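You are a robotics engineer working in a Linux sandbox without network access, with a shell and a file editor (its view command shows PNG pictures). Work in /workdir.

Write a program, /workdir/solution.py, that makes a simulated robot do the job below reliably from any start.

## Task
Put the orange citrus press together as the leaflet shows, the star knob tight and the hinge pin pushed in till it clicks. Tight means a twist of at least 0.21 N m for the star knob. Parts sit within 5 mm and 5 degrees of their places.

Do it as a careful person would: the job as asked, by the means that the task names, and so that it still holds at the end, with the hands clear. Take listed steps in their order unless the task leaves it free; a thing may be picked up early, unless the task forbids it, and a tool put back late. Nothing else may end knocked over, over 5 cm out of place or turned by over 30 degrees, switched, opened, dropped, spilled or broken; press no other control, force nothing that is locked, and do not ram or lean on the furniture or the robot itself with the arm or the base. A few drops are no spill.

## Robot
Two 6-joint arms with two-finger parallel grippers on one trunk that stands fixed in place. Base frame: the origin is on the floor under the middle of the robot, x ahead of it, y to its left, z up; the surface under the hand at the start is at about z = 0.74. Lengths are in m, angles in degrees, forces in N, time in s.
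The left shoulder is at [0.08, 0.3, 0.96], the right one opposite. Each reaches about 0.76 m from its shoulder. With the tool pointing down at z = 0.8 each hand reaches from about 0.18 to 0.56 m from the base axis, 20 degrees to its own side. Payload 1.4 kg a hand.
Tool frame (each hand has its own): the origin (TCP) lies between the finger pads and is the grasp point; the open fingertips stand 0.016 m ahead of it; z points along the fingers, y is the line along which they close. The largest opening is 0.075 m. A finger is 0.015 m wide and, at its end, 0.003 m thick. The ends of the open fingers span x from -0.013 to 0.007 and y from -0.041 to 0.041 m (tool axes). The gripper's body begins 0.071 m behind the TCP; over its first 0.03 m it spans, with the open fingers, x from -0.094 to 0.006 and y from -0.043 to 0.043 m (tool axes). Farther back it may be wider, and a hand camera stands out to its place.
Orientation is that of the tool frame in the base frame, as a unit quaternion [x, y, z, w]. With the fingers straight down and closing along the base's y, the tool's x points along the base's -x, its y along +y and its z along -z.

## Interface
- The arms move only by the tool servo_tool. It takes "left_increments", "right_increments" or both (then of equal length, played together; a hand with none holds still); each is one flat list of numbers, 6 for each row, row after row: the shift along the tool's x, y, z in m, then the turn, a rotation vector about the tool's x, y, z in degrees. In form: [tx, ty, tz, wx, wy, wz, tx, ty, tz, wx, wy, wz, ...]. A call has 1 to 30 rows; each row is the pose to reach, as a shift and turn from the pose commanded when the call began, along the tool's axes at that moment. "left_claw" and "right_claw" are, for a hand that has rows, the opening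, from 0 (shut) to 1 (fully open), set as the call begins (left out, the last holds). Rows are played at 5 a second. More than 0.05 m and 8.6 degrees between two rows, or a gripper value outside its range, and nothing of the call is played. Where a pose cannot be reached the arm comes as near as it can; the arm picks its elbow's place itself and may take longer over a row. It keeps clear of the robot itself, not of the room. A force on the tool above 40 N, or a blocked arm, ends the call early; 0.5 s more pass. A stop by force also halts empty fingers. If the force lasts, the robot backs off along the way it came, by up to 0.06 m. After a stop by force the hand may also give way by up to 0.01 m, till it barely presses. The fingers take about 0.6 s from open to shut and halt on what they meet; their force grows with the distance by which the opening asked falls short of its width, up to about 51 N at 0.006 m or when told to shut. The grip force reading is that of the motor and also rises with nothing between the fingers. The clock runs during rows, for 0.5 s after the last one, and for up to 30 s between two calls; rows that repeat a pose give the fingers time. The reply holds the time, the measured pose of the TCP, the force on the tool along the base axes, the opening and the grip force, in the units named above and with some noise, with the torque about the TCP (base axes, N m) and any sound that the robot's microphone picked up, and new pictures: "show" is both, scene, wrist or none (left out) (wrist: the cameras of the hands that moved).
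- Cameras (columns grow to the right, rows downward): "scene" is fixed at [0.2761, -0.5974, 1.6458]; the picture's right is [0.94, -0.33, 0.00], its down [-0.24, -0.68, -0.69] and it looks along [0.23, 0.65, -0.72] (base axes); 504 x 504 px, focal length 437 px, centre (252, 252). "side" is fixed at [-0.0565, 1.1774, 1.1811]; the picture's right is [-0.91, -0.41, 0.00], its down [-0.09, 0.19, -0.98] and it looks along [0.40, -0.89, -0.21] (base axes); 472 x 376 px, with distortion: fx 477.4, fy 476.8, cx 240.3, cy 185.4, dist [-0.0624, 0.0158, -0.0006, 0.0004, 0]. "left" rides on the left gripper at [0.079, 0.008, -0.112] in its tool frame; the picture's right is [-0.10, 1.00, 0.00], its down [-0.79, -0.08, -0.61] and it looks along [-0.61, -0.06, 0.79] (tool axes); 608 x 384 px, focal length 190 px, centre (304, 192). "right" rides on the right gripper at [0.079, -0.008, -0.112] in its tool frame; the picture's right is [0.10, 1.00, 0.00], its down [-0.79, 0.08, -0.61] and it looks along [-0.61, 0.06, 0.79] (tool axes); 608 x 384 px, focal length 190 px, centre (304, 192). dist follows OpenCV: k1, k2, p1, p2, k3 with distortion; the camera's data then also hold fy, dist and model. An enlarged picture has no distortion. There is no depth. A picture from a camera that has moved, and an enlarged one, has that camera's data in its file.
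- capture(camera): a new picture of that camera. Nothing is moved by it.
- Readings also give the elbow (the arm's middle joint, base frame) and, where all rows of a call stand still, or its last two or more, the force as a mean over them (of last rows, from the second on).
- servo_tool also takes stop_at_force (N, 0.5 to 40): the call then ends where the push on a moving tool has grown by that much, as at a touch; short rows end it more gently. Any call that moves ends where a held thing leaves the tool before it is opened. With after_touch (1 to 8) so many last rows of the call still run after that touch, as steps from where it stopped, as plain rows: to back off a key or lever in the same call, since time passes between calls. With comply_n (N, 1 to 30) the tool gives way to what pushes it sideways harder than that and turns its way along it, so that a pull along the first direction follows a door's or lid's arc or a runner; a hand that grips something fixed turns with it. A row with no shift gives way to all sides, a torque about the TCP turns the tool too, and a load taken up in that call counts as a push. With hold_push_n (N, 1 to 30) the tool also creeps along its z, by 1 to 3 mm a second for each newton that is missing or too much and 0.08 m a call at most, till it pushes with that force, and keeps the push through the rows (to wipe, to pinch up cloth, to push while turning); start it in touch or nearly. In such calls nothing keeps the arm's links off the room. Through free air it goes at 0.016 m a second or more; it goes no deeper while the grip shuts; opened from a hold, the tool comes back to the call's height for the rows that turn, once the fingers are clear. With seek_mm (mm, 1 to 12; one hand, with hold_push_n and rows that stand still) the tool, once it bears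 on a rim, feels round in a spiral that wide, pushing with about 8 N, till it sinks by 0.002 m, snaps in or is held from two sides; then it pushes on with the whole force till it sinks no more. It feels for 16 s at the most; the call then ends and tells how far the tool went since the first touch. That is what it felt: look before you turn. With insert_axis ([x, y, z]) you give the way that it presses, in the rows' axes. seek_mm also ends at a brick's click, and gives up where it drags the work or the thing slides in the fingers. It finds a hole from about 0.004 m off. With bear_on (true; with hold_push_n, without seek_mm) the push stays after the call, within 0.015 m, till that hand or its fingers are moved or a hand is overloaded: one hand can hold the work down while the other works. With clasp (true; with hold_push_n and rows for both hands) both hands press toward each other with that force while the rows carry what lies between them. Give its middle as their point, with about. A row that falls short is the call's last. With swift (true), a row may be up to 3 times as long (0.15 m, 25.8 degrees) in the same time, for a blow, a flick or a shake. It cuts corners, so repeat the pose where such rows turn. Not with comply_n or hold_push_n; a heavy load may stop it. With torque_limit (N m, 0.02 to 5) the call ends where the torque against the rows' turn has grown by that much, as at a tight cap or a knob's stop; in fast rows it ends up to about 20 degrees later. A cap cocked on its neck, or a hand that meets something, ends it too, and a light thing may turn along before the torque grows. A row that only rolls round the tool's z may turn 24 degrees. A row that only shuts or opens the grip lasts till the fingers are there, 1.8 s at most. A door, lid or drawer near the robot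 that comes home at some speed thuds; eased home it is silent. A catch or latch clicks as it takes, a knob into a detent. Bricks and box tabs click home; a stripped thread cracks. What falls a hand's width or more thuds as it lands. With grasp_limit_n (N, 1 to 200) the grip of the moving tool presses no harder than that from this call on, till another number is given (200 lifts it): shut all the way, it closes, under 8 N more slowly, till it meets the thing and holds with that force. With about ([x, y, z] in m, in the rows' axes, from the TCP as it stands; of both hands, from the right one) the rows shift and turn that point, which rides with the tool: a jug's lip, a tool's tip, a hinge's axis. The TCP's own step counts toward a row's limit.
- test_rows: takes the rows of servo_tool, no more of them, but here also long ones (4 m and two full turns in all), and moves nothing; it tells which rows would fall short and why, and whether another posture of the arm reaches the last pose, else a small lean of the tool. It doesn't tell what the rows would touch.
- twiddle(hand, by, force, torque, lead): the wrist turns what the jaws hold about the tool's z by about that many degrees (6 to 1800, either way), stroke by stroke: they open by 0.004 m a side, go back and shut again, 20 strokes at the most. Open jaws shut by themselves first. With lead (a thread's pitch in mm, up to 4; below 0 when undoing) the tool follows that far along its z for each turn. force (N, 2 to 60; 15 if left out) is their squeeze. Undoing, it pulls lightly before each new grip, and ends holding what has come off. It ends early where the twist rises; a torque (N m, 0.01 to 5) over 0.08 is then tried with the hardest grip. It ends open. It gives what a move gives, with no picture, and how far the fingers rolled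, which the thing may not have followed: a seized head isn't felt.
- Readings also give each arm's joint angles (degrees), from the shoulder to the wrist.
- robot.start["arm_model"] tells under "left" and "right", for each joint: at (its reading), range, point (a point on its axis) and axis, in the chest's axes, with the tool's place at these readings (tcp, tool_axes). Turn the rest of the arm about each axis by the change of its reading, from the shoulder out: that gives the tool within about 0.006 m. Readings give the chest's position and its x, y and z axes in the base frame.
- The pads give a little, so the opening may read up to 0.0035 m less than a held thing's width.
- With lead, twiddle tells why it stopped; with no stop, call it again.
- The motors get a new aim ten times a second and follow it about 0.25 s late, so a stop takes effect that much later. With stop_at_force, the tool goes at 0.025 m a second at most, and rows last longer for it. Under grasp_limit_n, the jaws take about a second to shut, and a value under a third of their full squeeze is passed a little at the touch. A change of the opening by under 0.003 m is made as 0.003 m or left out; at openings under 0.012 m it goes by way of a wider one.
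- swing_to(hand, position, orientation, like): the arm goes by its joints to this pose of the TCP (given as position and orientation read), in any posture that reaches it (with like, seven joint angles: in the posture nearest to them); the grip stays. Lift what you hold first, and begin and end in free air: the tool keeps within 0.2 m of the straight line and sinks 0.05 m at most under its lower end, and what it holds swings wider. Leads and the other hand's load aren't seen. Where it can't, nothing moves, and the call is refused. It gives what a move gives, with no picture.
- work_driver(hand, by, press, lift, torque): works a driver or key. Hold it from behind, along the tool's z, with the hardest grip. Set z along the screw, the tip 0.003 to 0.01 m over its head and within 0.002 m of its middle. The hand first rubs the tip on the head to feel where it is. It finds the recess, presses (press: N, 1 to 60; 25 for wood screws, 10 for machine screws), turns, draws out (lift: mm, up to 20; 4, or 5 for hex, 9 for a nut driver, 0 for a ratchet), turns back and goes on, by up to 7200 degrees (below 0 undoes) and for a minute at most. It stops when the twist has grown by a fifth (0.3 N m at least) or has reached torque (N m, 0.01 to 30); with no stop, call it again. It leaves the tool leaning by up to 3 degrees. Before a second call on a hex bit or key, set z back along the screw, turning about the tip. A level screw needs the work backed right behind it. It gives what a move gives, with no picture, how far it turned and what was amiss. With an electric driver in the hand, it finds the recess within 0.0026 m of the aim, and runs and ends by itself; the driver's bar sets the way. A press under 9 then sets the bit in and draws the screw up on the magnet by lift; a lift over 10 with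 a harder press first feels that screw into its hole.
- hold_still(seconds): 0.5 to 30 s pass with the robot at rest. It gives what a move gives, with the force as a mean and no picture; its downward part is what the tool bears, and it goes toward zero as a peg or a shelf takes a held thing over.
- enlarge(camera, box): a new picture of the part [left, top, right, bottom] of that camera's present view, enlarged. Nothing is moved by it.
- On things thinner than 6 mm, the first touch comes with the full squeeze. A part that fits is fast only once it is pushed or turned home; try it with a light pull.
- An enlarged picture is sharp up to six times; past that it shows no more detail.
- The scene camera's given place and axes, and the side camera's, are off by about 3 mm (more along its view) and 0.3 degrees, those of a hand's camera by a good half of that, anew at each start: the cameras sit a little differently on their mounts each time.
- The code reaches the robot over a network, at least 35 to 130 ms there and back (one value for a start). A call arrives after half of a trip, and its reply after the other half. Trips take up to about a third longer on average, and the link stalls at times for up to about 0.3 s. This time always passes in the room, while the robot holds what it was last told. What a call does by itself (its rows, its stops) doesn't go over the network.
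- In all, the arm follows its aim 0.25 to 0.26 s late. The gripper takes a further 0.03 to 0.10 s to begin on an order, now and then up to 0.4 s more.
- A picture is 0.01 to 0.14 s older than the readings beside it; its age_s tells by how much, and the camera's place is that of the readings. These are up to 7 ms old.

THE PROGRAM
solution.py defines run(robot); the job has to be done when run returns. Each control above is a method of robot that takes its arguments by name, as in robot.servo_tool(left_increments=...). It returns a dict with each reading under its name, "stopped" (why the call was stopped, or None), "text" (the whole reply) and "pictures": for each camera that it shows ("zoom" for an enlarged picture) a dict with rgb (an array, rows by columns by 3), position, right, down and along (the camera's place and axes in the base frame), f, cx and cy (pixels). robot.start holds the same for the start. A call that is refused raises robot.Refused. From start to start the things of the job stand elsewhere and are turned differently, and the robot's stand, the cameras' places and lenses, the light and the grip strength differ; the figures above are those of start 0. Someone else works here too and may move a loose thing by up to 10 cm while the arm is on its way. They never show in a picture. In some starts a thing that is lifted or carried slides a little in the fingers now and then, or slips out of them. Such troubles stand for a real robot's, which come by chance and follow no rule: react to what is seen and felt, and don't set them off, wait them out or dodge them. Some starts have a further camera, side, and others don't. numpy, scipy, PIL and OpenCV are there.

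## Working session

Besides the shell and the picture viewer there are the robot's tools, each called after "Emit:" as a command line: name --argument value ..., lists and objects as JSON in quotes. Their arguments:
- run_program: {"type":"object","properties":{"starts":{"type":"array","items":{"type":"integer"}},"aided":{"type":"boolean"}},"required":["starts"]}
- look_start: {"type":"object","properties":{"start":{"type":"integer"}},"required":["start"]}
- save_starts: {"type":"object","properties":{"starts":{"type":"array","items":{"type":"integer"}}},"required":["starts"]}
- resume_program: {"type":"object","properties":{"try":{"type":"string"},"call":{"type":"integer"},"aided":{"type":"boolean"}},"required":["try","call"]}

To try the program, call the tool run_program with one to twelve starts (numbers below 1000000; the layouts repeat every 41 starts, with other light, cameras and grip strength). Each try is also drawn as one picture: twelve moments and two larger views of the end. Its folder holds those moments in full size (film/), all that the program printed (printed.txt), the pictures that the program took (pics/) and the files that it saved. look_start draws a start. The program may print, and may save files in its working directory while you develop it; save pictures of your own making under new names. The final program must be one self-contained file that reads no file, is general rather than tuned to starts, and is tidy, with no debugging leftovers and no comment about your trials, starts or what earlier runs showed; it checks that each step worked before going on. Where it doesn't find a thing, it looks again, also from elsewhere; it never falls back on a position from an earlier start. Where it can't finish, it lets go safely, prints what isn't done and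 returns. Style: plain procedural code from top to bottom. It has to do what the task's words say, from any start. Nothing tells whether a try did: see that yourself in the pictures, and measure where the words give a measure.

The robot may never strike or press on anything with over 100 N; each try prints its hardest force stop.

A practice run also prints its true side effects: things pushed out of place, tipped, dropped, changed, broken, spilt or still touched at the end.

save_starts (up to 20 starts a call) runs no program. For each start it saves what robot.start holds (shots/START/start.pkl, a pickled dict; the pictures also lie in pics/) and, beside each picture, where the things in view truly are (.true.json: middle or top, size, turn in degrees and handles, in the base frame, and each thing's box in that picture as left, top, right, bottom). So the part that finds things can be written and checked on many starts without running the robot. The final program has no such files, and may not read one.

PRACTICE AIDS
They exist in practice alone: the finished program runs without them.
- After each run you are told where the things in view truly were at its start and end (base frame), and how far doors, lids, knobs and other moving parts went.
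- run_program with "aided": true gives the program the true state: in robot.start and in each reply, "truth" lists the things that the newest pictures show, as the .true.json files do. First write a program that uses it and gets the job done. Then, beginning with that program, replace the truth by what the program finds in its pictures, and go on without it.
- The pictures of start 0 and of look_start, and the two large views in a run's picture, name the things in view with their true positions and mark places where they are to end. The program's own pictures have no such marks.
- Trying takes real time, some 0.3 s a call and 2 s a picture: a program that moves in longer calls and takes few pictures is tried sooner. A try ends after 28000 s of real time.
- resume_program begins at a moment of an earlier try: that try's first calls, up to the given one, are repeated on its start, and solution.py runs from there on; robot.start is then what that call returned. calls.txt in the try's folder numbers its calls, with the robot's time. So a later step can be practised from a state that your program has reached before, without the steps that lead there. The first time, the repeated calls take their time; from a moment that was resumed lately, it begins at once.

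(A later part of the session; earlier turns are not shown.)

```bash
cd /workdir && cat src/j_steps.py
```

```text
# ---------------------------------------------------------------- finding everything

SEARCH_ORDER = ('board', 'stand', 'ring', 'lever', 'head', 'funnel', 'cone', 'pin', 'knob')


def missing():
    return [name for name in SEARCH_ORDER if name not in world['value']]


def look_for_missing(camera, views, fallen=False):
    plan = plan_view(views, AREA)
    for name in missing():
        if not find(camera, plan, name, RESTS[name], 0.3) and fallen and name in FALLEN:
            find(camera, plan, name, FALLEN[name], 0.45)


def survey(wanted):
    """Finds what is not known: from the scene camera with the arms out of the way, then from the hands' cameras."""
    for hand in HANDS:
        park(hand)
    wide = photograph('scene', [(x, y, z) for x in AREA[:, 0] for y in AREA[:, 1] for z in (TABLE, 0.8)], 0)
    if not known('board'):
        find('scene', plan_view([wide], AREA), 'board', RESTS['board'], 0.3)
    near = photograph('scene', corners('board'), 0.07) if known('board') else None
    look_for_missing('scene', [view for view in (wide, near) if view], fallen=True)
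    for hand, azimuth in (('left', -35), ('right', 35), ('left', 0), ('right', 0)):
        if set(missing()) & {'board', 'stand', wanted} and not held_by(hand):
            travel(hand, arm_pose(hand, np.array([azimuth, 5, 75, 75, 0, 0])))
            look_for_missing(hand, [enlarged(hand, [0, 0, *map(int, world['lens'][hand]['size'])])], fallen=True)
            park(hand)
    for name in ('board', 'stand', wanted):
        if not known(name):
            raise Trouble('the ' + TITLE[name] + ' is nowhere to be seen')
    reach = max(corners(name)[:, 0].max() for name in ['board', 'stand'] + loose_parts()) + 0.03
    world['far'] = max(reach, world['far'] if world['tried'] else 0)


# ---------------------------------------------------------------- taking and putting down

SLIDE = spread((0.003, 0.001, 0.003), (2, 7, 2))


def lying(name, T):
    """How surely a part that was put down at T lies there."""
    if name == 'stand':
        return in_axes_of(T, spread((0.005, 0.005, 0.0004), (0.12, 0.12, 3)))
    return in_axes_of(T, spread((0.004, 0.004, 0.002), (3, 3, 6)))


def lose(name):
    forget(name)
    raise Trouble('the ' + TITLE[name] + ' is not where it was')


def look_at(hand, name, unless=None):
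    return measure(photograph(hand, corners(name), 0.015), name, unless)


def measure_held(view, name):
    """Measures how a part sits in the fingers."""
    slide = in_axes_of(world['value'][name], SLIDE)
    doubt(name, slide / 50)
    return measure(view, name, slide) or measure(view, name, 6 * slide)


def check_held(hand, name):
    if not measure_held(photograph(hand, corners(name), 0.02), name):
        raise Trouble('the ' + TITLE[name] + ' is not in the fingers as it was')


def find_in_hand(hand, name):
    """Measures a held part that may have swung round between the fingers."""
    seat, best = world['value'][name], None
    view = enlarged(hand, [0, 0, *map(int, world['lens'][hand]['size'])])
    for angle in (0, -20, 20, -40, 40, -60, 60, -80, 80):
        guess = turn('y', angle) @ seat
        believe(name, guess, 2 * in_axes_of(guess, SLIDE), hand)
        found = dict(best_fit(view, name), guess=guess)
        if convincing(found) and (best is None or found['evidence'] > best['evidence'] + 2):
            best = found
    guess = best['guess'] if best else seat
    believe(name, guess, 2 * in_axes_of(guess, SLIDE), hand)
    if best:
        learn(name, best)
    return bool(best)


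def take(hand, name, grasp):
    """Looks at a part from close by and shuts the fingers on it."""
    park(other(hand))
    travel(hand, where(name) @ grasp['T'] @ stand_off(name), open_for(grasp))
    for _ in range(3):
        if not look_at(hand, name, lying(name, where(name))):
            lose(name)
        waiting = where(name) @ grasp['T'] @ stand_off(name)
        if gap(where(hand), waiting)[0] < 0.004 and gap(where(hand), waiting)[1] < 3:
            break
        glide(hand, waiting)
    world['tried'].append((name, hand, grasp['T']))
    tool = where(name) @ grasp['T']
    if not glide(hand, tool @ blend(np.eye(4), stand_off(name), 0.1), 0.35, stop_at_force=20):
        glide(hand, tool @ stand_off(name))
        lose(name)
    settle(hand, tool, 0.001, 3)
    # The jaws centre the part and square it up; along the fingers it stays as it was met.
    off = offset_of(grasp['T'], inv(where(name)) @ where(hand)) * (1, 0, 1, 0, 1, 0)
    if abs(grip(hand, 0) - grasp['width'] + 0.001) > 0.006:
        grip(hand, open_for(grasp))
        glide(hand, tool @ stand_off(name))
        lose(name)
    seat = inv(nudge(grasp['T'], off))
    believe(name, seat, in_axes_of(seat, spread((0.0012, 0.0008, 0.0012), (1, 2, 1.5))), hand)


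def let_go(hand):
    relax(hand)
    grip(hand, min(opening(hand) + 0.012, 0.075))


def put_down(hand, name, spot):
    """Puts a part on the board."""
    spot = handiest(hand, name, spot, LIFT * UP)
    travel(hand, moved(spot, LIFT * UP) @ inv(world['value'][name]))
    measure_held(photograph(hand, corners(name), 0.02), name)
    settle(hand, moved(spot, 0.012 * UP) @ inv(world['value'][name]), 0.002, 2)
    glide(hand, spot @ inv(world['value'][name]), 0.15, stop_at_force=12)
    let_go(hand)
    believe(name, spot, lying(name, spot))
    glide(hand, where(hand) @ stand_off(name))
    if not look_at(hand, name, lying(name, spot)):
        lose(name)


def put_aside(hand, name):
    """Puts a part down wherever the hand can, as it holds it."""
    spots = free_spots(name, STEADY[name], 120)
    costs = holding_costs(hand, name, spots) + [tilt_of(T) / 30 for T in spots]
    if not np.isfinite(costs).any():
        raise Trouble('there is no room to put the ' + TITLE[name] + ' down')
    put_down(hand, name, spots[costs.argmin()])


def give_up_holding(hand):
    """Lowers a part that sits in the fingers in an unknown way onto the board, and lets it go."""
    name = held_by(hand)
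    spots = free_spots(name, [(0, 0)], 30)
    tools = np.array([pose(where(hand)[:3, :3], moved(spot, 0.1 * UP)[:3, 3]) for spot in spots]).reshape(-1, 4, 4)
    if len(tools):
        travel(hand, tools[room(hand, tools).argmax()])
    glide(hand, moved(where(hand), (BOARD_TOP + 0.02 - where(hand)[2, 3]) * UP), 0.2, stop_at_force=8)
    let_go(hand)
    forget(name)
    rise(hand, 0.1)


def drag_to(spot, keenness=0.8):
    """Sends the hand that holds the stand to this spot, and beyond it by a share of what the arm gives way.

    The stand is heavier than the arm may carry, so the table goes on bearing a part of it. Gives how far off it is."""
    aim, reading = world['aim']['left'], world['reading']['left']
    goal = reading_for('left', spot @ inv(world['value']['stand']))
    goal[:3, :3] = from_rotvec(keenness * rotvec(aim[:3, :3] @ reading[:3, :3].T)) @ goal[:3, :3]
    goal[:2, 3] += keenness * (aim - reading)[:2, 3]
    if keenness:
        borne = -world['reply']['left_wrist_force'][2]
        goal[2, 3] = aim[2, 3] + np.clip((12 - borne) / 3500, -0.004, 0.004)
    rows = int(max(np.array(gap(aim, goal)) / (0.01, 5))) + 1
    servo('left', [blend(aim, goal, (k + 1) / rows) for k in range(rows)], onward=True)
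    measure_held(photograph('left', corners('stand')), 'stand')
    log('     drag', 1000 * (inv(spot @ STAND_MIDDLE) @ where('stand') @ STAND_MIDDLE)[:3, 3], rotvec(inv(spot) @ where('stand')), 'grip', rotvec(inv(world['tried'][-1][2]) @ inv(world['value']['stand'])))
    return gap(upright(where('stand')) @ STAND_MIDDLE, spot @ STAND_MIDDLE)


def move_stand():
    """Slides the stand to where the left arm can work straight above it."""
    grasp, path = choose_stand_carry()
    swept = cKDTree(carried(path, MESH['stand base']['shell']).reshape(-1, 3))
    for name in loose_parts():
        if swept.query(corners(name))[0].min() < 0.012 and not over_board(corners(name), 0.01).all():
            return carry(name, aside=True)
    take('left', 'stand', grasp)
    world['drags'] += 1
    by = np.unwrap([yaw_of(where('stand'))] + [yaw_of(T) for T in path], period=360)
    path = stand_path(where('stand'), by[-1] - by[0])
    for k, spot in enumerate(path):
        within = (0.016, 9) if k + 1 < len(path) else (0.008, 5)
        if opening('left') < 0.012 or not any(np.less(drag_to(spot), within).all() for _ in range(4)):
            break
    for _ in range(2):
        drag_to(upright(where('stand')), 0)
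    spot = upright(where('stand'))
    grip('left', open_for(grasp))
    believe('stand', spot, lying('stand', spot))
    glide('left', spot @ grasp['T'] @ stand_off('stand'))
    if not look_at('left', 'stand', 2 * lying('stand', spot)):
        lose('stand')


# ---------------------------------------------------------------- fitting

NEARBY = dict(ring=['stand'], funnel=['ring', 'stand'], cone=['ring', 'funnel'], head=['ring', 'stand'],
              knob=['head'], lever=['head'], pin=['head'])


def off_place(name):
    """How far a part is from its place: out along its way in, to the side, and the angle."""
    T = place_of(name)
    out = (where(name) - T)[:3, 3] @ way_out(name)
    angle = min(gap(where(name), T @ turned)[1] for turned in SYMMETRY[name])
    if name in ('funnel', 'cone', 'knob', 'pin'):
        axis = 0 if name == 'pin' else 2
        angle = np.degrees(np.arccos(min(where(name)[:3, axis] @ T[:3, axis], 1)))
    return out, np.linalg.norm((where(name) - T)[:3, 3] - out * way_out(name)), angle


def is_seated(name):
    """Whether a part sits in its place, or, if it is still to be fastened, on its way there."""
    if world['on'].get(name) != 'stand' or not known('stand'):
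        return not known('stand') and world['on'].get(name) == 'stand'
    out, aside, angle = off_place(name)
    if name in LOOSE:
        return out < LOOSE[name] + 0.007 and aside < 0.004 and angle < 8
    return np.hypot(out, aside) < 0.0042 and angle < 4.5


def look_in_press(hand, name, slack):
    """Measures a part of the press together with its neighbours."""
    view = photograph(hand, corners(name), 0.025)
    for part in NEARBY[name]:
        measure(view, part)
    return measure(view, name, slack)


def look_at_fit(hand, name):
    """Measures a held part and the parts of the press that it is to meet, in one picture."""
    near = apply(place_of(name), MESH[name]['shell'])
    near = near[np.linalg.norm(near - place_of(name)[:3, 3], axis=1) < 0.1]
    view = photograph(hand, np.vstack([near, moved(place_of(name), 0)[None, :3, 3], corners(name)]), 0.025)
    if not measure_held(view, name):
        raise Trouble('the ' + TITLE[name] + ' is not in the fingers as it was')
    if not any([measure(view, part) for part in NEARBY[name]]):
        doubt('stand', lying('stand', where('stand')))
        if not any([measure(view, part) for part in NEARBY[name]]):
            lose('stand')


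def tool_for(name, turned, out):
    """The tool pose at which the held part is so far out from its place."""
    return moved(place_of(name) @ turned, out * way_out(name)) @ inv(world['value'][name])


def line_up(hand, name, turned, out):
    for _ in range(4):
        look_at_fit(hand, name)
        distance, angle = gap(where(hand), tool_for(name, turned, out))
        settle(hand, tool_for(name, turned, out))
        if distance < 0.002 and angle < 1:
            break


def wiggle_in(hand, name, turned, start, end, radius):
    """Goes in along a helix, so that a part that lands on an edge finds its way."""
    across = np.cross(way_out(name), where('stand')[:3, 0]), where('stand')[:3, 0]
    rows = []
    for s in np.linspace(0, 1, 31)[1:]:
        sway = radius * min(1, 4 * s, 6 * (1 - s)) * (np.sin(8 * np.pi * s) * across[0] + 0.6 * np.cos(6 * np.pi * s) * across[1])
        rows.append(reading_for(hand, moved(tool_for(name, turned, start + s * (end - start)), sway)))
    servo(hand, rows, stop_at_force=16)


def bring(hand, name):
    """Brings a held part to the mouth of its fit. Gives the symmetric turn at which it is to go in."""
    turned = inv(place_of(name)) @ handiest(hand, name, place_of(name), ENTRY[name] * way_out(name))
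    travel(hand, tool_for(name, turned, ENTRY[name] + 0.006))
    if ENTRY[name] - MOUTH[name] > 0.01:
        line_up(hand, name, turned, ENTRY[name])
    glide(hand, tool_for(name, turned, MOUTH[name] + 0.004), 0.2, stop_at_force=12)
    line_up(hand, name, turned, MOUTH[name] + 0.003)
    return turned


def slide_in(hand, name, turned, end):
    """Puts a held part in through the mouth of its fit, to so far from its place."""
    for radius in (0.0015 * (name == 'lever'), 0.002, 0.003, 0.002):
        if radius:
            wiggle_in(hand, name, turned, MOUTH[name] + 0.002, MOUTH[name] - 0.009, radius)
        else:
            glide(hand, tool_for(name, turned, MOUTH[name] - 0.009), 0.08, stop_at_force=14)
        look_at_fit(hand, name)
        if off_place(name)[0] < MOUTH[name] - 0.005:
            glide(hand, tool_for(name, turned, end - 0.001), 0.12, stop_at_force=14)
            look_at_fit(hand, name)
            if off_place(name)[0] < end + 0.004 + 0.002 * (name == 'pin'):
                return
        relax(hand)
        glide(hand, moved(where(hand), (MOUTH[name] + 0.004 - off_place(name)[0]) * way_out(name)), 0.2)
        line_up(hand, name, turned, MOUTH[name] + 0.003)
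    raise Trouble('the ' + TITLE[name] + ' does not go in')


def leave(hand, name, turned, out=0.0):
    """Lets go of a part in the press and looks at how it sits."""
    let_go(hand)
    believe(name, inv(where('stand')) @ moved(place_of(name) @ turned, out * way_out(name)), spread(0.001, 1.5), 'stand')
    glide(hand, where(hand) @ stand_off(name))
    for slack in (spread(0.004, 6), spread(0.01, 20)):
        if look_in_press(hand, name, slack) and is_seated(name):
            return
    if not look_in_press(hand, name, spread(0.004, 6)):
        lose(name)


def put_in(hand, name):
    """Puts a held part into the press: the knob onto its stud, the pin as far as it goes freely."""
    turned = bring(hand, name)
    if name == 'knob':
        glide(hand, tool_for(name, turned, LOOSE[name] - 0.003), 0.06, stop_at_force=8)
        look_at_fit(hand, name)
        if off_place(name)[0] > LOOSE[name] + 0.003:
            raise Trouble('the star knob does not go onto its stud')
        return screw_down(hand)
    world['heard'] = 0
    slide_in(hand, name, turned, LOOSE.get(name, 0))
    leave(hand, name, turned, max(off_place(name)[0], 0) * (name == 'pin'))


def screw_down(hand):
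    """Turns the knob, which the hand holds on its stud, until it is tight."""
    grasp = inv(world['value']['knob'])
    roll = inv(place_of('knob')) @ where('knob')
    heights = [off_place('knob')[0]]
    believe('knob', inv(where('stand')) @ where('knob'), spread(0.001, 1), 'stand')
    for _ in range(12):
        reply = note(world['robot'].twiddle(hand=hand, by=500, force=15, torque=TIGHT, lead=1.25))
        world['aim'][hand] = world['reading'][hand]
        log('   twiddle', reply['stopped'], reply['fingers rolled'], opening(hand))
        grip(hand, 0.05)
        believe('knob', PLACE['knob'] @ shift(0, 0, max(heights[-1] - 0.0015, 0)), spread((0.0005, 0.0005, 0.002), (1, 1, 20)), 'stand')
        if not look_in_press(hand, 'knob', spread(0.003, (10, 10, 0))) or off_place('knob')[2] > 8:
            lose('knob')
        heights.append(off_place('knob')[0])
        if 'twist' in (reply['stopped'] or '') and heights[-1] < 0.003:
            world['fast'].add('knob')
            return glide(hand, where(hand) @ stand_off('knob'))
        if len(heights) > 3 and heights[-1] > max(heights[-4] - 0.001, 0.004):
            break
        settle(hand, pose((place_of('knob') @ roll)[:3, :3], where('knob')[:3, 3]) @ grasp, 0.0015, 2)
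    raise Trouble('the star knob does not screw down')


def squeeze_pose(hand, grasp, above):
    """Where the fingers span the pin's head and the fork, with their ends so far above the pin's axis."""
    out = off_place('pin')[0]
    middle = max(min(-0.0108 - out / 4, -0.0006 - out), -0.019)
    return where('head') @ shift(0, middle) @ grasp['T'] @ shift(0, 0, -above)


def click_pin():
    """Squeezes the pin home between the fingers, so that the push does not tip the stand.

    The far finger has to stay just clear of the hole, where the pin's tip comes out."""
    above, tree = 0.0055, obstacles()
    ways = []
    for hand in HANDS:
        for grasp in [g for turned in (0, 180) for g in pinch((30, 0, 21.3), 55, (0, 10, 20, 30), (16,), ('z', turned))]:
            tools = squeeze_pose(hand, grasp, above) @ np.array([np.eye(4), stand_off('pin')])
            if gaps(hand, tools, 0.075, tree).min() > 0:
                ways.append((min(room(hand, tools).min(), 8) - 4 * grasp['cost'], hand, grasp))
    if not ways or max(way[0] for way in ways) < -3:
        raise Trouble('no hand can reach the hinge pin')
    _, hand, grasp = max(ways, key=lambda way: way[0])
    park(other(hand))
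    travel(hand, squeeze_pose(hand, grasp, 0.03), 0.075)
    for _ in range(5):
        for height in (above + 0.012, above, above):
            if not look_in_press(hand, 'pin', spread((0.005, 0.001, 0.001), 2)):
                lose('pin')
            settle(hand, squeeze_pose(hand, grasp, height), 0.0008, 2)
        width = grip(hand, 0)
        log('   squeeze', above, width, world['heard'], world['reply']['text'].split('chest axes')[-1][40:])
        grip(hand, 0.075)
        if world['heard']:
            world['fast'].add('pin')
            believe('pin', inv(where('stand')) @ moved(where('pin'), -off_place('pin')[0] * way_out('pin')), spread(0.001, 1.5), 'stand')
            break
        above += 0.0015 * (0.054 < width < 0.06) - 0.0015 * (width < 0.045)
    glide(hand, squeeze_pose(hand, grasp, 0.05))
    look_in_press(hand, 'pin', spread((0.005, 0.001, 0.001), 2))
    if 'pin' not in world['fast']:
        raise Trouble('the hinge pin does not click')


def withdraw(hand):
    """Lifts what the hand holds clear: out of its fit if it is in it, else a little way up."""
    name = held_by(hand)
    relax(hand)
    if known(MATE[name]) and known('stand'):
        out, aside, _ = off_place(name)
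        if aside < 0.015 and -0.01 < out < ENTRY[name]:
            return glide(hand, moved(where(hand), (ENTRY[name] + 0.006 - out) * way_out(name)), 0.2)
    rise(hand, LIFT)


def carry(name, aside=False):
    """Takes a part and fits it, or brings it to a spot from which it can be fitted."""
    hand, grasp, spot = choose_carry(name, aside)
    take(hand, name, grasp)
    withdraw(hand)
    check_held(hand, name)
    if spot is not None:
        put_down(hand, name, spot)
    elif can_fit(hand, name):
        put_in(hand, name)
    else:
        put_aside(hand, name)


def can_fit(hand, name):
    return np.isfinite(holding_costs(hand, name, place_of(name)[None], ENTRY[name] * way_out(name))[0])


# ---------------------------------------------------------------- the job

def is_done(name):
    return name in world['fast'] or (name not in LOOSE and is_seated(name))


def recover():
    """After trouble: gets the hands clear and finds out what they still hold."""
    for hand in HANDS:
        name = held_by(hand)
        if name and opening(hand) < 0.0008:
            forget(name)
        if held_by(hand):
            withdraw(hand)
            if not find_in_hand(hand, name):
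                give_up_holding(hand)
        elif not is_parked(hand):
            grip(hand, max(opening(hand), 0.02))
            rise(hand, 0.05)


def next_step():
    """Does the next thing that is to be done. Tells whether there was one."""
    name = next((name for name in PARTS[1:] if not is_done(name)), None)
    holder = next((hand for hand in HANDS if held_by(hand)), None)
    if name is None:
        return False
    if set(missing()) & {'board', 'stand', name}:
        survey(name)
    elif holder and held_by(holder) == name and world['troubles'] % 2 and can_fit(holder, name):
        put_in(holder, name)
    elif holder:
        put_aside(holder, held_by(holder))
    elif name == 'ring' and not stand_is_handy() and world['drags'] < 5:
        move_stand()
    elif name == 'pin' and is_seated(name):
        click_pin()
    elif name == 'knob' and is_seated(name):
        hand, grasp, _ = choose_carry(name)
        take(hand, name, grasp)
        screw_down(hand)
    else:
        carry(name)
    return True


def run(robot):
    begin(robot)
    for hand in HANDS:
        rise(hand, 1.01 - where(hand)[2, 3])
    for _ in range(45):
        try:
            if world['troubled']:
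                world['troubled'] = False
                recover()
            if world['troubles'] > 5 or not next_step():
                break
        except (Trouble, robot.Refused) as trouble:
            log('TROUBLE', trouble)
            world['troubled'] = True
            world['troubles'] += 1
    for hand in HANDS:
        park(hand)
```

Emit:
run_program --starts '[8,14,10,22,6,2,3,12]' --aided true

```text
start 8: the program ran to its end; ended at 332 s after 237 calls; force stops 0; side effects: none; picture: runs/015_start8/film.png
truly, at the start (base frame, m): citrus press stand middle [0.451, 0.283, 0.85], turned -1.0 degrees; ring arm middle [0.44, 0.05, 0.767], turned -104.0 degrees; juice funnel middle [0.497, -0.16, 0.774], turned -104.0 degrees; reamer cone middle [0.388, -0.103, 0.769], turned -104.0 degrees; fork head middle [0.362, 0.132, 0.767], turned -104.0 degrees; press lever middle [0.548, 0.008, 0.786], turned -104.0 degrees; star knob middle [0.316, -0.003, 0.76], turned 69.0 degrees; hinge pin middle [0.337, 0.048, 0.759], turned -104.0 degrees; dried pineapple packet middle [0.3, 0.405, 0.753], turned -82.0 degrees; parts board middle [0.438, -0.023, 0.744], turned -104.0 degrees; candied ginger tin middle [0.41, 0.408, 0.753], turned -105.0 degrees; filler cap middle [0.28, 0.49, 0.749], turned -90.0 degrees; chard marker middle [0.365, 0.525, 0.775], turned -90.0 degrees; vent cap middle [0.42, -0.275, 0.75], turned -90.0 degrees; berry bar middle [0.515, 0.4, 0.75], turned -96.0 degrees; kale marker middle [0.415, 0.525, 0.775], turned -90.0 degrees
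truly, at the end (base frame, m): citrus press stand middle [0.377, 0.302, 0.85], turned -1.0 degrees; ring arm middle [0.378, 0.303, 0.87], turned -1.0 degrees; juice funnel middle [0.404, 0.303, 0.857], turned 14.0 degrees; reamer cone middle [0.405, 0.301, 0.887], turned -90.0 degrees; fork head middle [0.331, 0.303, 0.93], turned -1.0 degrees; press lever middle [0.548, 0.008, 0.786], turned -104.0 degrees; star knob middle [0.51, 0.44, 0.754], turned -21.0 degrees; hinge pin middle [0.337, 0.048, 0.759], turned -104.0 degrees; filler cap middle [0.28, 0.49, 0.749], turned -90.0 degrees; level float middle [0.275, 0.565, 0.781], turned -90.0 degrees; dried pineapple packet middle [0.3, 0.405, 0.753], turned -82.0 degrees

start 14: the program ran to its end; ended at 1430 s after 644 calls; force stops 0; side effects: press pin is still touched; picture: runs/015_start14/film.png
truly, at the start (base frame, m): citrus press stand middle [0.288, 0.218, 0.85], turned 157.0 degrees; ring arm middle [0.319, -0.021, 0.767], turned -91.0 degrees; juice funnel middle [0.474, -0.205, 0.774], turned 87.0 degrees; reamer cone middle [0.246, -0.215, 0.769], turned -158.0 degrees; fork head middle [0.225, 0.043, 0.767], turned -91.0 degrees; press lever middle [0.433, -0.039, 0.786], turned -91.0 degrees; star knob middle [0.217, -0.089, 0.76], turned -167.0 degrees; hinge pin middle [0.218, -0.044, 0.759], turned -91.0 degrees; parts board middle [0.332, -0.092, 0.744], turned -91.0 degrees; candied ginger tin middle [0.36, 0.358, 0.753], turned -105.0 degrees; dried pineapple packet middle [0.25, 0.355, 0.753], turned -82.0 degrees; berry bar middle [0.465, 0.35, 0.75], turned -96.0 degrees; lamp post middle [0.481, 0.448, 0.835], turned -90.0 degrees; kale marker middle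 [0.365, 0.475, 0.775], turned -90.0 degrees; chard marker middle [0.315, 0.475, 0.775], turned -90.0 degrees; basil marker middle [0.415, 0.475, 0.775], turned -90.0 degrees
truly, at the end (base frame, m): citrus press stand middle [0.313, 0.206, 0.85], turned -1.0 degrees; ring arm middle [0.314, 0.206, 0.87], turned -1.0 degrees; juice funnel middle [0.339, 0.206, 0.857], turned 156.0 degrees; reamer cone middle [0.342, 0.205, 0.887], turned -91.0 degrees; fork head middle [0.267, 0.206, 0.93], turned 0.0 degrees; press lever middle [0.375, 0.203, 0.906], turned -2.0 degrees; star knob middle [0.255, 0.206, 0.959], turned 130.0 degrees; hinge pin middle [-0.044, 0.447, 0.985], turned -145.0 degrees; level float middle [0.225, 0.515, 0.781], turned -90.0 degrees; filler cap middle [0.23, 0.44, 0.749], turned -90.0 degrees; dried pineapple packet middle [0.25, 0.355, 0.753], turned -82.0 degrees; drying tray middle [0.272, -0.49, 0.756], turned -90.0 degrees; chard marker middle [0.315, 0.475, 0.775], turned -90.0 degrees

start 10: the program ran to its end; ended at 1356 s after 723 calls; force stops 0; side effects: press pin is still touched; picture: runs/015_start10/film.png
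truly, at the start (base frame, m): citrus press stand middle [0.472, 0.248, 0.85], turned -175.0 degrees; ring arm middle [0.43, -0.015, 0.767], turned -85.0 degrees; juice funnel middle [0.598, -0.204, 0.774], turned -66.0 degrees; reamer cone middle [0.409, -0.183, 0.769], turned -71.0 degrees; fork head middle [0.329, 0.038, 0.767], turned -85.0 degrees; press lever middle [0.545, -0.02, 0.786], turned -85.0 degrees; star knob middle [0.31, -0.174, 0.76], turned -104.0 degrees; hinge pin middle [0.332, -0.05, 0.759], turned -85.0 degrees; dried pineapple packet middle [0.35, 0.355, 0.753], turned -82.0 degrees; parts board middle [0.451, -0.084, 0.744], turned -85.0 degrees; candied ginger tin middle [0.46, 0.358, 0.753], turned -105.0 degrees; filler cap middle [0.33, 0.44, 0.749], turned -90.0 degrees; vent cap middle [0.47, -0.325, 0.75], turned -90.0 degrees; chard marker middle [0.415, 0.475, 0.775], turned -90.0 degrees; berry bar middle [0.565, 0.35, 0.75], turned -96.0 degrees; kale marker middle [0.465, 0.475, 0.775], turned -90.0 degrees
truly, at the end (base frame, m): citrus press stand middle [0.355, 0.202, 0.85], turned -5.0 degrees; ring arm middle [0.356, 0.202, 0.87], turned -5.0 degrees; juice funnel middle [0.383, 0.2, 0.857], turned -19.0 degrees; reamer cone middle [0.384, 0.199, 0.887], turned -111.0 degrees; fork head middle [0.31, 0.207, 0.93], turned -5.0 degrees; press lever middle [0.416, 0.196, 0.906], turned -6.0 degrees; star knob middle [0.298, 0.208, 0.961], turned -178.0 degrees; hinge pin middle [-0.05, 0.449, 0.987], turned -145.0 degrees

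start 22: the program ran to its end; ended at 1735 s after 708 calls; force stops 0; side effects: none; picture: runs/015_start22/film.png
truly, at the start (base frame, m): citrus press stand middle [0.484, 0.227, 0.85], turned 159.0 degrees; ring arm middle [0.441, 0.001, 0.767], turned -90.0 degrees; juice funnel middle [0.545, -0.19, 0.774], turned -90.0 degrees; reamer cone middle [0.419, -0.194, 0.769], turned 112.0 degrees; fork head middle [0.346, 0.063, 0.767], turned -90.0 degrees; press lever middle [0.556, -0.015, 0.786], turned -90.0 degrees; star knob middle [0.306, -0.186, 0.76], turned 98.0 degrees; hinge pin middle [0.341, -0.025, 0.759], turned -90.0 degrees; parts board middle [0.456, -0.07, 0.744], turned -90.0 degrees; dried pineapple packet middle [0.35, 0.355, 0.753], turned -82.0 degrees; candied ginger tin middle [0.46, 0.358, 0.753], turned -105.0 degrees; filler cap middle [0.33, 0.44, 0.749], turned -90.0 degrees; vent cap middle [0.47, -0.325, 0.75], turned -90.0 degrees; chard marker middle [0.415, 0.475, 0.775], turned -90.0 degrees; berry bar middle [0.565, 0.35, 0.75], turned -96.0 degrees; kale marker middle [0.465, 0.475, 0.775], turned -90.0 degrees
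truly, at the end (base frame, m): citrus press stand middle [0.363, 0.227, 0.85], turned 1.0 degrees; ring arm middle [0.363, 0.227, 0.87], turned 1.0 degrees; juice funnel middle [0.389, 0.229, 0.857], turned -42.0 degrees; reamer cone middle [0.391, 0.229, 0.887], turned 106.0 degrees; fork head middle [0.317, 0.226, 0.93], turned 0.0 degrees; press lever middle [0.424, 0.226, 0.906], turned 0.0 degrees; star knob middle [0.305, 0.226, 0.959], turned 12.0 degrees; hinge pin middle [0.335, 0.218, 0.933], turned 0.0 degrees; level float middle [0.325, 0.515, 0.781], turned -90.0 degrees

start 6: the program ran to its end; ended at 558 s after 396 calls; force stops 0; side effects: none; picture: runs/015_start6/film.png
truly, at the start (base frame, m): citrus press stand middle [0.455, 0.22, 0.85], turned -174.0 degrees; ring arm middle [0.433, 0.025, 0.767], turned -91.0 degrees; juice funnel middle [0.57, -0.179, 0.774], turned 178.0 degrees; reamer cone middle [0.446, -0.179, 0.769], turned -66.0 degrees; fork head middle [0.339, 0.088, 0.767], turned -91.0 degrees; press lever middle [0.548, 0.007, 0.786], turned -91.0 degrees; star knob middle [0.322, -0.136, 0.76], turned -107.0 degrees; hinge pin middle [0.333, 0.0, 0.759], turned -91.0 degrees; parts board middle [0.447, -0.047, 0.744], turned -91.0 degrees; dried pineapple packet middle [0.35, 0.405, 0.753], turned -82.0 degrees; vent cap middle [0.47, -0.275, 0.75], turned -90.0 degrees; candied ginger tin middle [0.46, 0.408, 0.753], turned -105.0 degrees; filler cap middle [0.33, 0.49, 0.749], turned -90.0 degrees; berry bar middle [0.565, 0.4, 0.75], turned -96.0 degrees; chard marker middle [0.415, 0.525, 0.775], turned -90.0 degrees
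truly, at the end (base frame, m): citrus press stand middle [0.357, 0.252, 0.85], turned -1.0 degrees; ring arm middle [0.358, 0.252, 0.87], turned -1.0 degrees; juice funnel middle [0.383, 0.253, 0.857], turned 109.0 degrees; reamer cone middle [0.383, 0.254, 0.887], turned 45.0 degrees; fork head middle [0.311, 0.252, 0.93], turned -1.0 degrees; press lever middle [0.548, 0.007, 0.786], turned -91.0 degrees; star knob middle [0.388, 0.359, 0.751], turned -6.0 degrees; hinge pin middle [0.333, 0.0, 0.759], turned -91.0 degrees

start 2: the program ran to its end; ended at 471 s after 315 calls; force stops 0; side effects: garden cap was pushed out of place; picture: runs/015_start2/film.png
truly, at the start (base frame, m): citrus press stand middle [0.394, 0.273, 0.85], turned -177.0 degrees; ring arm middle [0.434, 0.048, 0.767], turned 89.0 degrees; juice funnel middle [0.588, -0.132, 0.769], turned 29.0 degrees; reamer cone middle [0.348, -0.137, 0.769], turned -135.0 degrees; fork head middle [0.309, 0.12, 0.767], turned -91.0 degrees; press lever middle [0.579, 0.193, 0.773], turned 90.0 degrees; star knob middle [0.243, -0.139, 0.751], turned 177.0 degrees; hinge pin middle [0.302, 0.033, 0.759], turned -91.0 degrees; parts board middle [0.417, -0.015, 0.744], turned -91.0 degrees; dried pineapple packet middle [0.3, 0.405, 0.753], turned -82.0 degrees; candied ginger tin middle [0.41, 0.408, 0.753], turned -105.0 degrees; berry bar middle [0.515, 0.4, 0.75], turned -96.0 degrees; filler cap middle [0.28, 0.49, 0.749], turned -90.0 degrees; vent cap middle [0.42, -0.275, 0.75], turned -90.0 degrees; chard marker middle [0.365, 0.525, 0.775], turned -90.0 degrees; lamp post middle [0.531, 0.498, 0.835], turned -90.0 degrees
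truly, at the end (base frame, m): citrus press stand middle [0.34, 0.279, 0.85], turned 0.0 degrees; ring arm middle [0.341, 0.279, 0.87], turned 0.0 degrees; juice funnel middle [0.368, 0.28, 0.857], turned 47.0 degrees; reamer cone middle [0.37, 0.28, 0.887], turned -119.0 degrees; fork head middle [0.294, 0.278, 0.93], turned 0.0 degrees; press lever middle [0.579, 0.193, 0.773], turned 90.0 degrees; star knob middle [0.329, 0.504, 0.754], turned 16.0 degrees; hinge pin middle [0.303, 0.033, 0.759], turned -91.0 degrees; filler cap middle [0.26, 0.528, 0.749], turned -37.0 degrees; level float middle [0.275, 0.565, 0.781], turned -90.0 degrees; dried pineapple packet middle [0.3, 0.405, 0.753], turned -82.0 degrees; drying tray middle [0.322, -0.44, 0.756], turned -90.0 degrees

start 3: the program ran to its end; ended at 106 s after 64 calls; force stops 0; side effects: none; picture: runs/015_start3/film.png
truly, at the start (base frame, m): citrus press stand middle [0.462, 0.109, 0.85], turned 40.0 degrees; ring arm middle [0.495, -0.119, 0.767], turned -90.0 degrees; juice funnel middle [0.647, -0.316, 0.774], turned 83.0 degrees; reamer cone middle [0.464, -0.33, 0.769], turned -17.0 degrees; fork head middle [0.4, -0.057, 0.767], turned -90.0 degrees; press lever middle [0.61, -0.134, 0.786], turned -90.0 degrees; star knob middle [0.454, -0.236, 0.76], turned -32.0 degrees; hinge pin middle [0.395, -0.145, 0.759], turned -90.0 degrees; dried pineapple packet middle [0.4, 0.255, 0.753], turned -82.0 degrees; parts board middle [0.51, -0.19, 0.744], turned -90.0 degrees; filler cap middle [0.38, 0.34, 0.749], turned -90.0 degrees; candied ginger tin middle [0.51, 0.258, 0.753], turned -105.0 degrees; chard marker middle [0.465, 0.375, 0.775], turned -90.0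 degrees; level float middle [0.375, 0.415, 0.781], turned -90.0 degrees; vent cap middle [0.52, -0.425, 0.75], turned -90.0 degrees; kale marker middle [0.515, 0.375, 0.775], turned -90.0 degrees
truly, at the end (base frame, m): citrus press stand middle [0.395, 0.115, 0.85], turned 1.0 degrees; ring arm middle [0.495, -0.119, 0.767], turned -90.0 degrees; juice funnel middle [0.647, -0.316, 0.774], turned 83.0 degrees; reamer cone middle [0.464, -0.33, 0.769], turned -17.0 degrees; fork head middle [0.4, -0.057, 0.767], turned -90.0 degrees; press lever middle [0.61, -0.134, 0.786], turned -90.0 degrees; star knob middle [0.454, -0.236, 0.76], turned -32.0 degrees; hinge pin middle [0.395, -0.145, 0.759], turned -90.0 degrees

start 12: the program ran to its end; ended at 363 s after 237 calls; force stops 0; side effects: none; picture: runs/015_start12/film.png
truly, at the start (base frame, m): citrus press stand middle [0.467, 0.256, 0.85], turned -93.0 degrees; ring arm middle [0.492, 0.031, 0.767], turned -92.0 degrees; juice funnel middle [0.644, -0.187, 0.774], turned 155.0 degrees; reamer cone middle [0.502, -0.142, 0.769], turned -90.0 degrees; fork head middle [0.4, 0.096, 0.767], turned -92.0 degrees; press lever middle [0.607, 0.011, 0.786], turned -92.0 degrees; star knob middle [0.319, -0.133, 0.754], turned -84.0 degrees; hinge pin middle [0.391, 0.009, 0.759], turned -92.0 degrees; drying tray middle [0.422, -0.44, 0.756], turned -90.0 degrees; dried pineapple packet middle [0.4, 0.405, 0.753], turned -82.0 degrees; candied ginger tin middle [0.51, 0.408, 0.753], turned -105.0 degrees; filler cap middle [0.38, 0.49, 0.749], turned -90.0 degrees; vent cap middle [0.52, -0.275, 0.75], turned -90.0 degrees; chard marker middle [0.465, 0.525, 0.775],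 turned -90.0 degrees; dryer lid middle [0.418, -0.71, 0.758], turned -90.0 degrees; parts board middle [0.504, -0.041, 0.744], turned -92.0 degrees
truly, at the end (base frame, m): citrus press stand middle [0.407, 0.26, 0.85], turned 1.0 degrees; ring arm middle [0.408, 0.26, 0.87], turned 1.0 degrees; juice funnel middle [0.435, 0.261, 0.857], turned -151.0 degrees; reamer cone middle [0.437, 0.261, 0.887], turned -59.0 degrees; fork head middle [0.361, 0.259, 0.93], turned 1.0 degrees; press lever middle [0.607, 0.011, 0.786], turned -92.0 degrees; star knob middle [0.319, -0.133, 0.754], turned -84.0 degrees; hinge pin middle [0.391, 0.009, 0.759], turned -92.0 degrees
```

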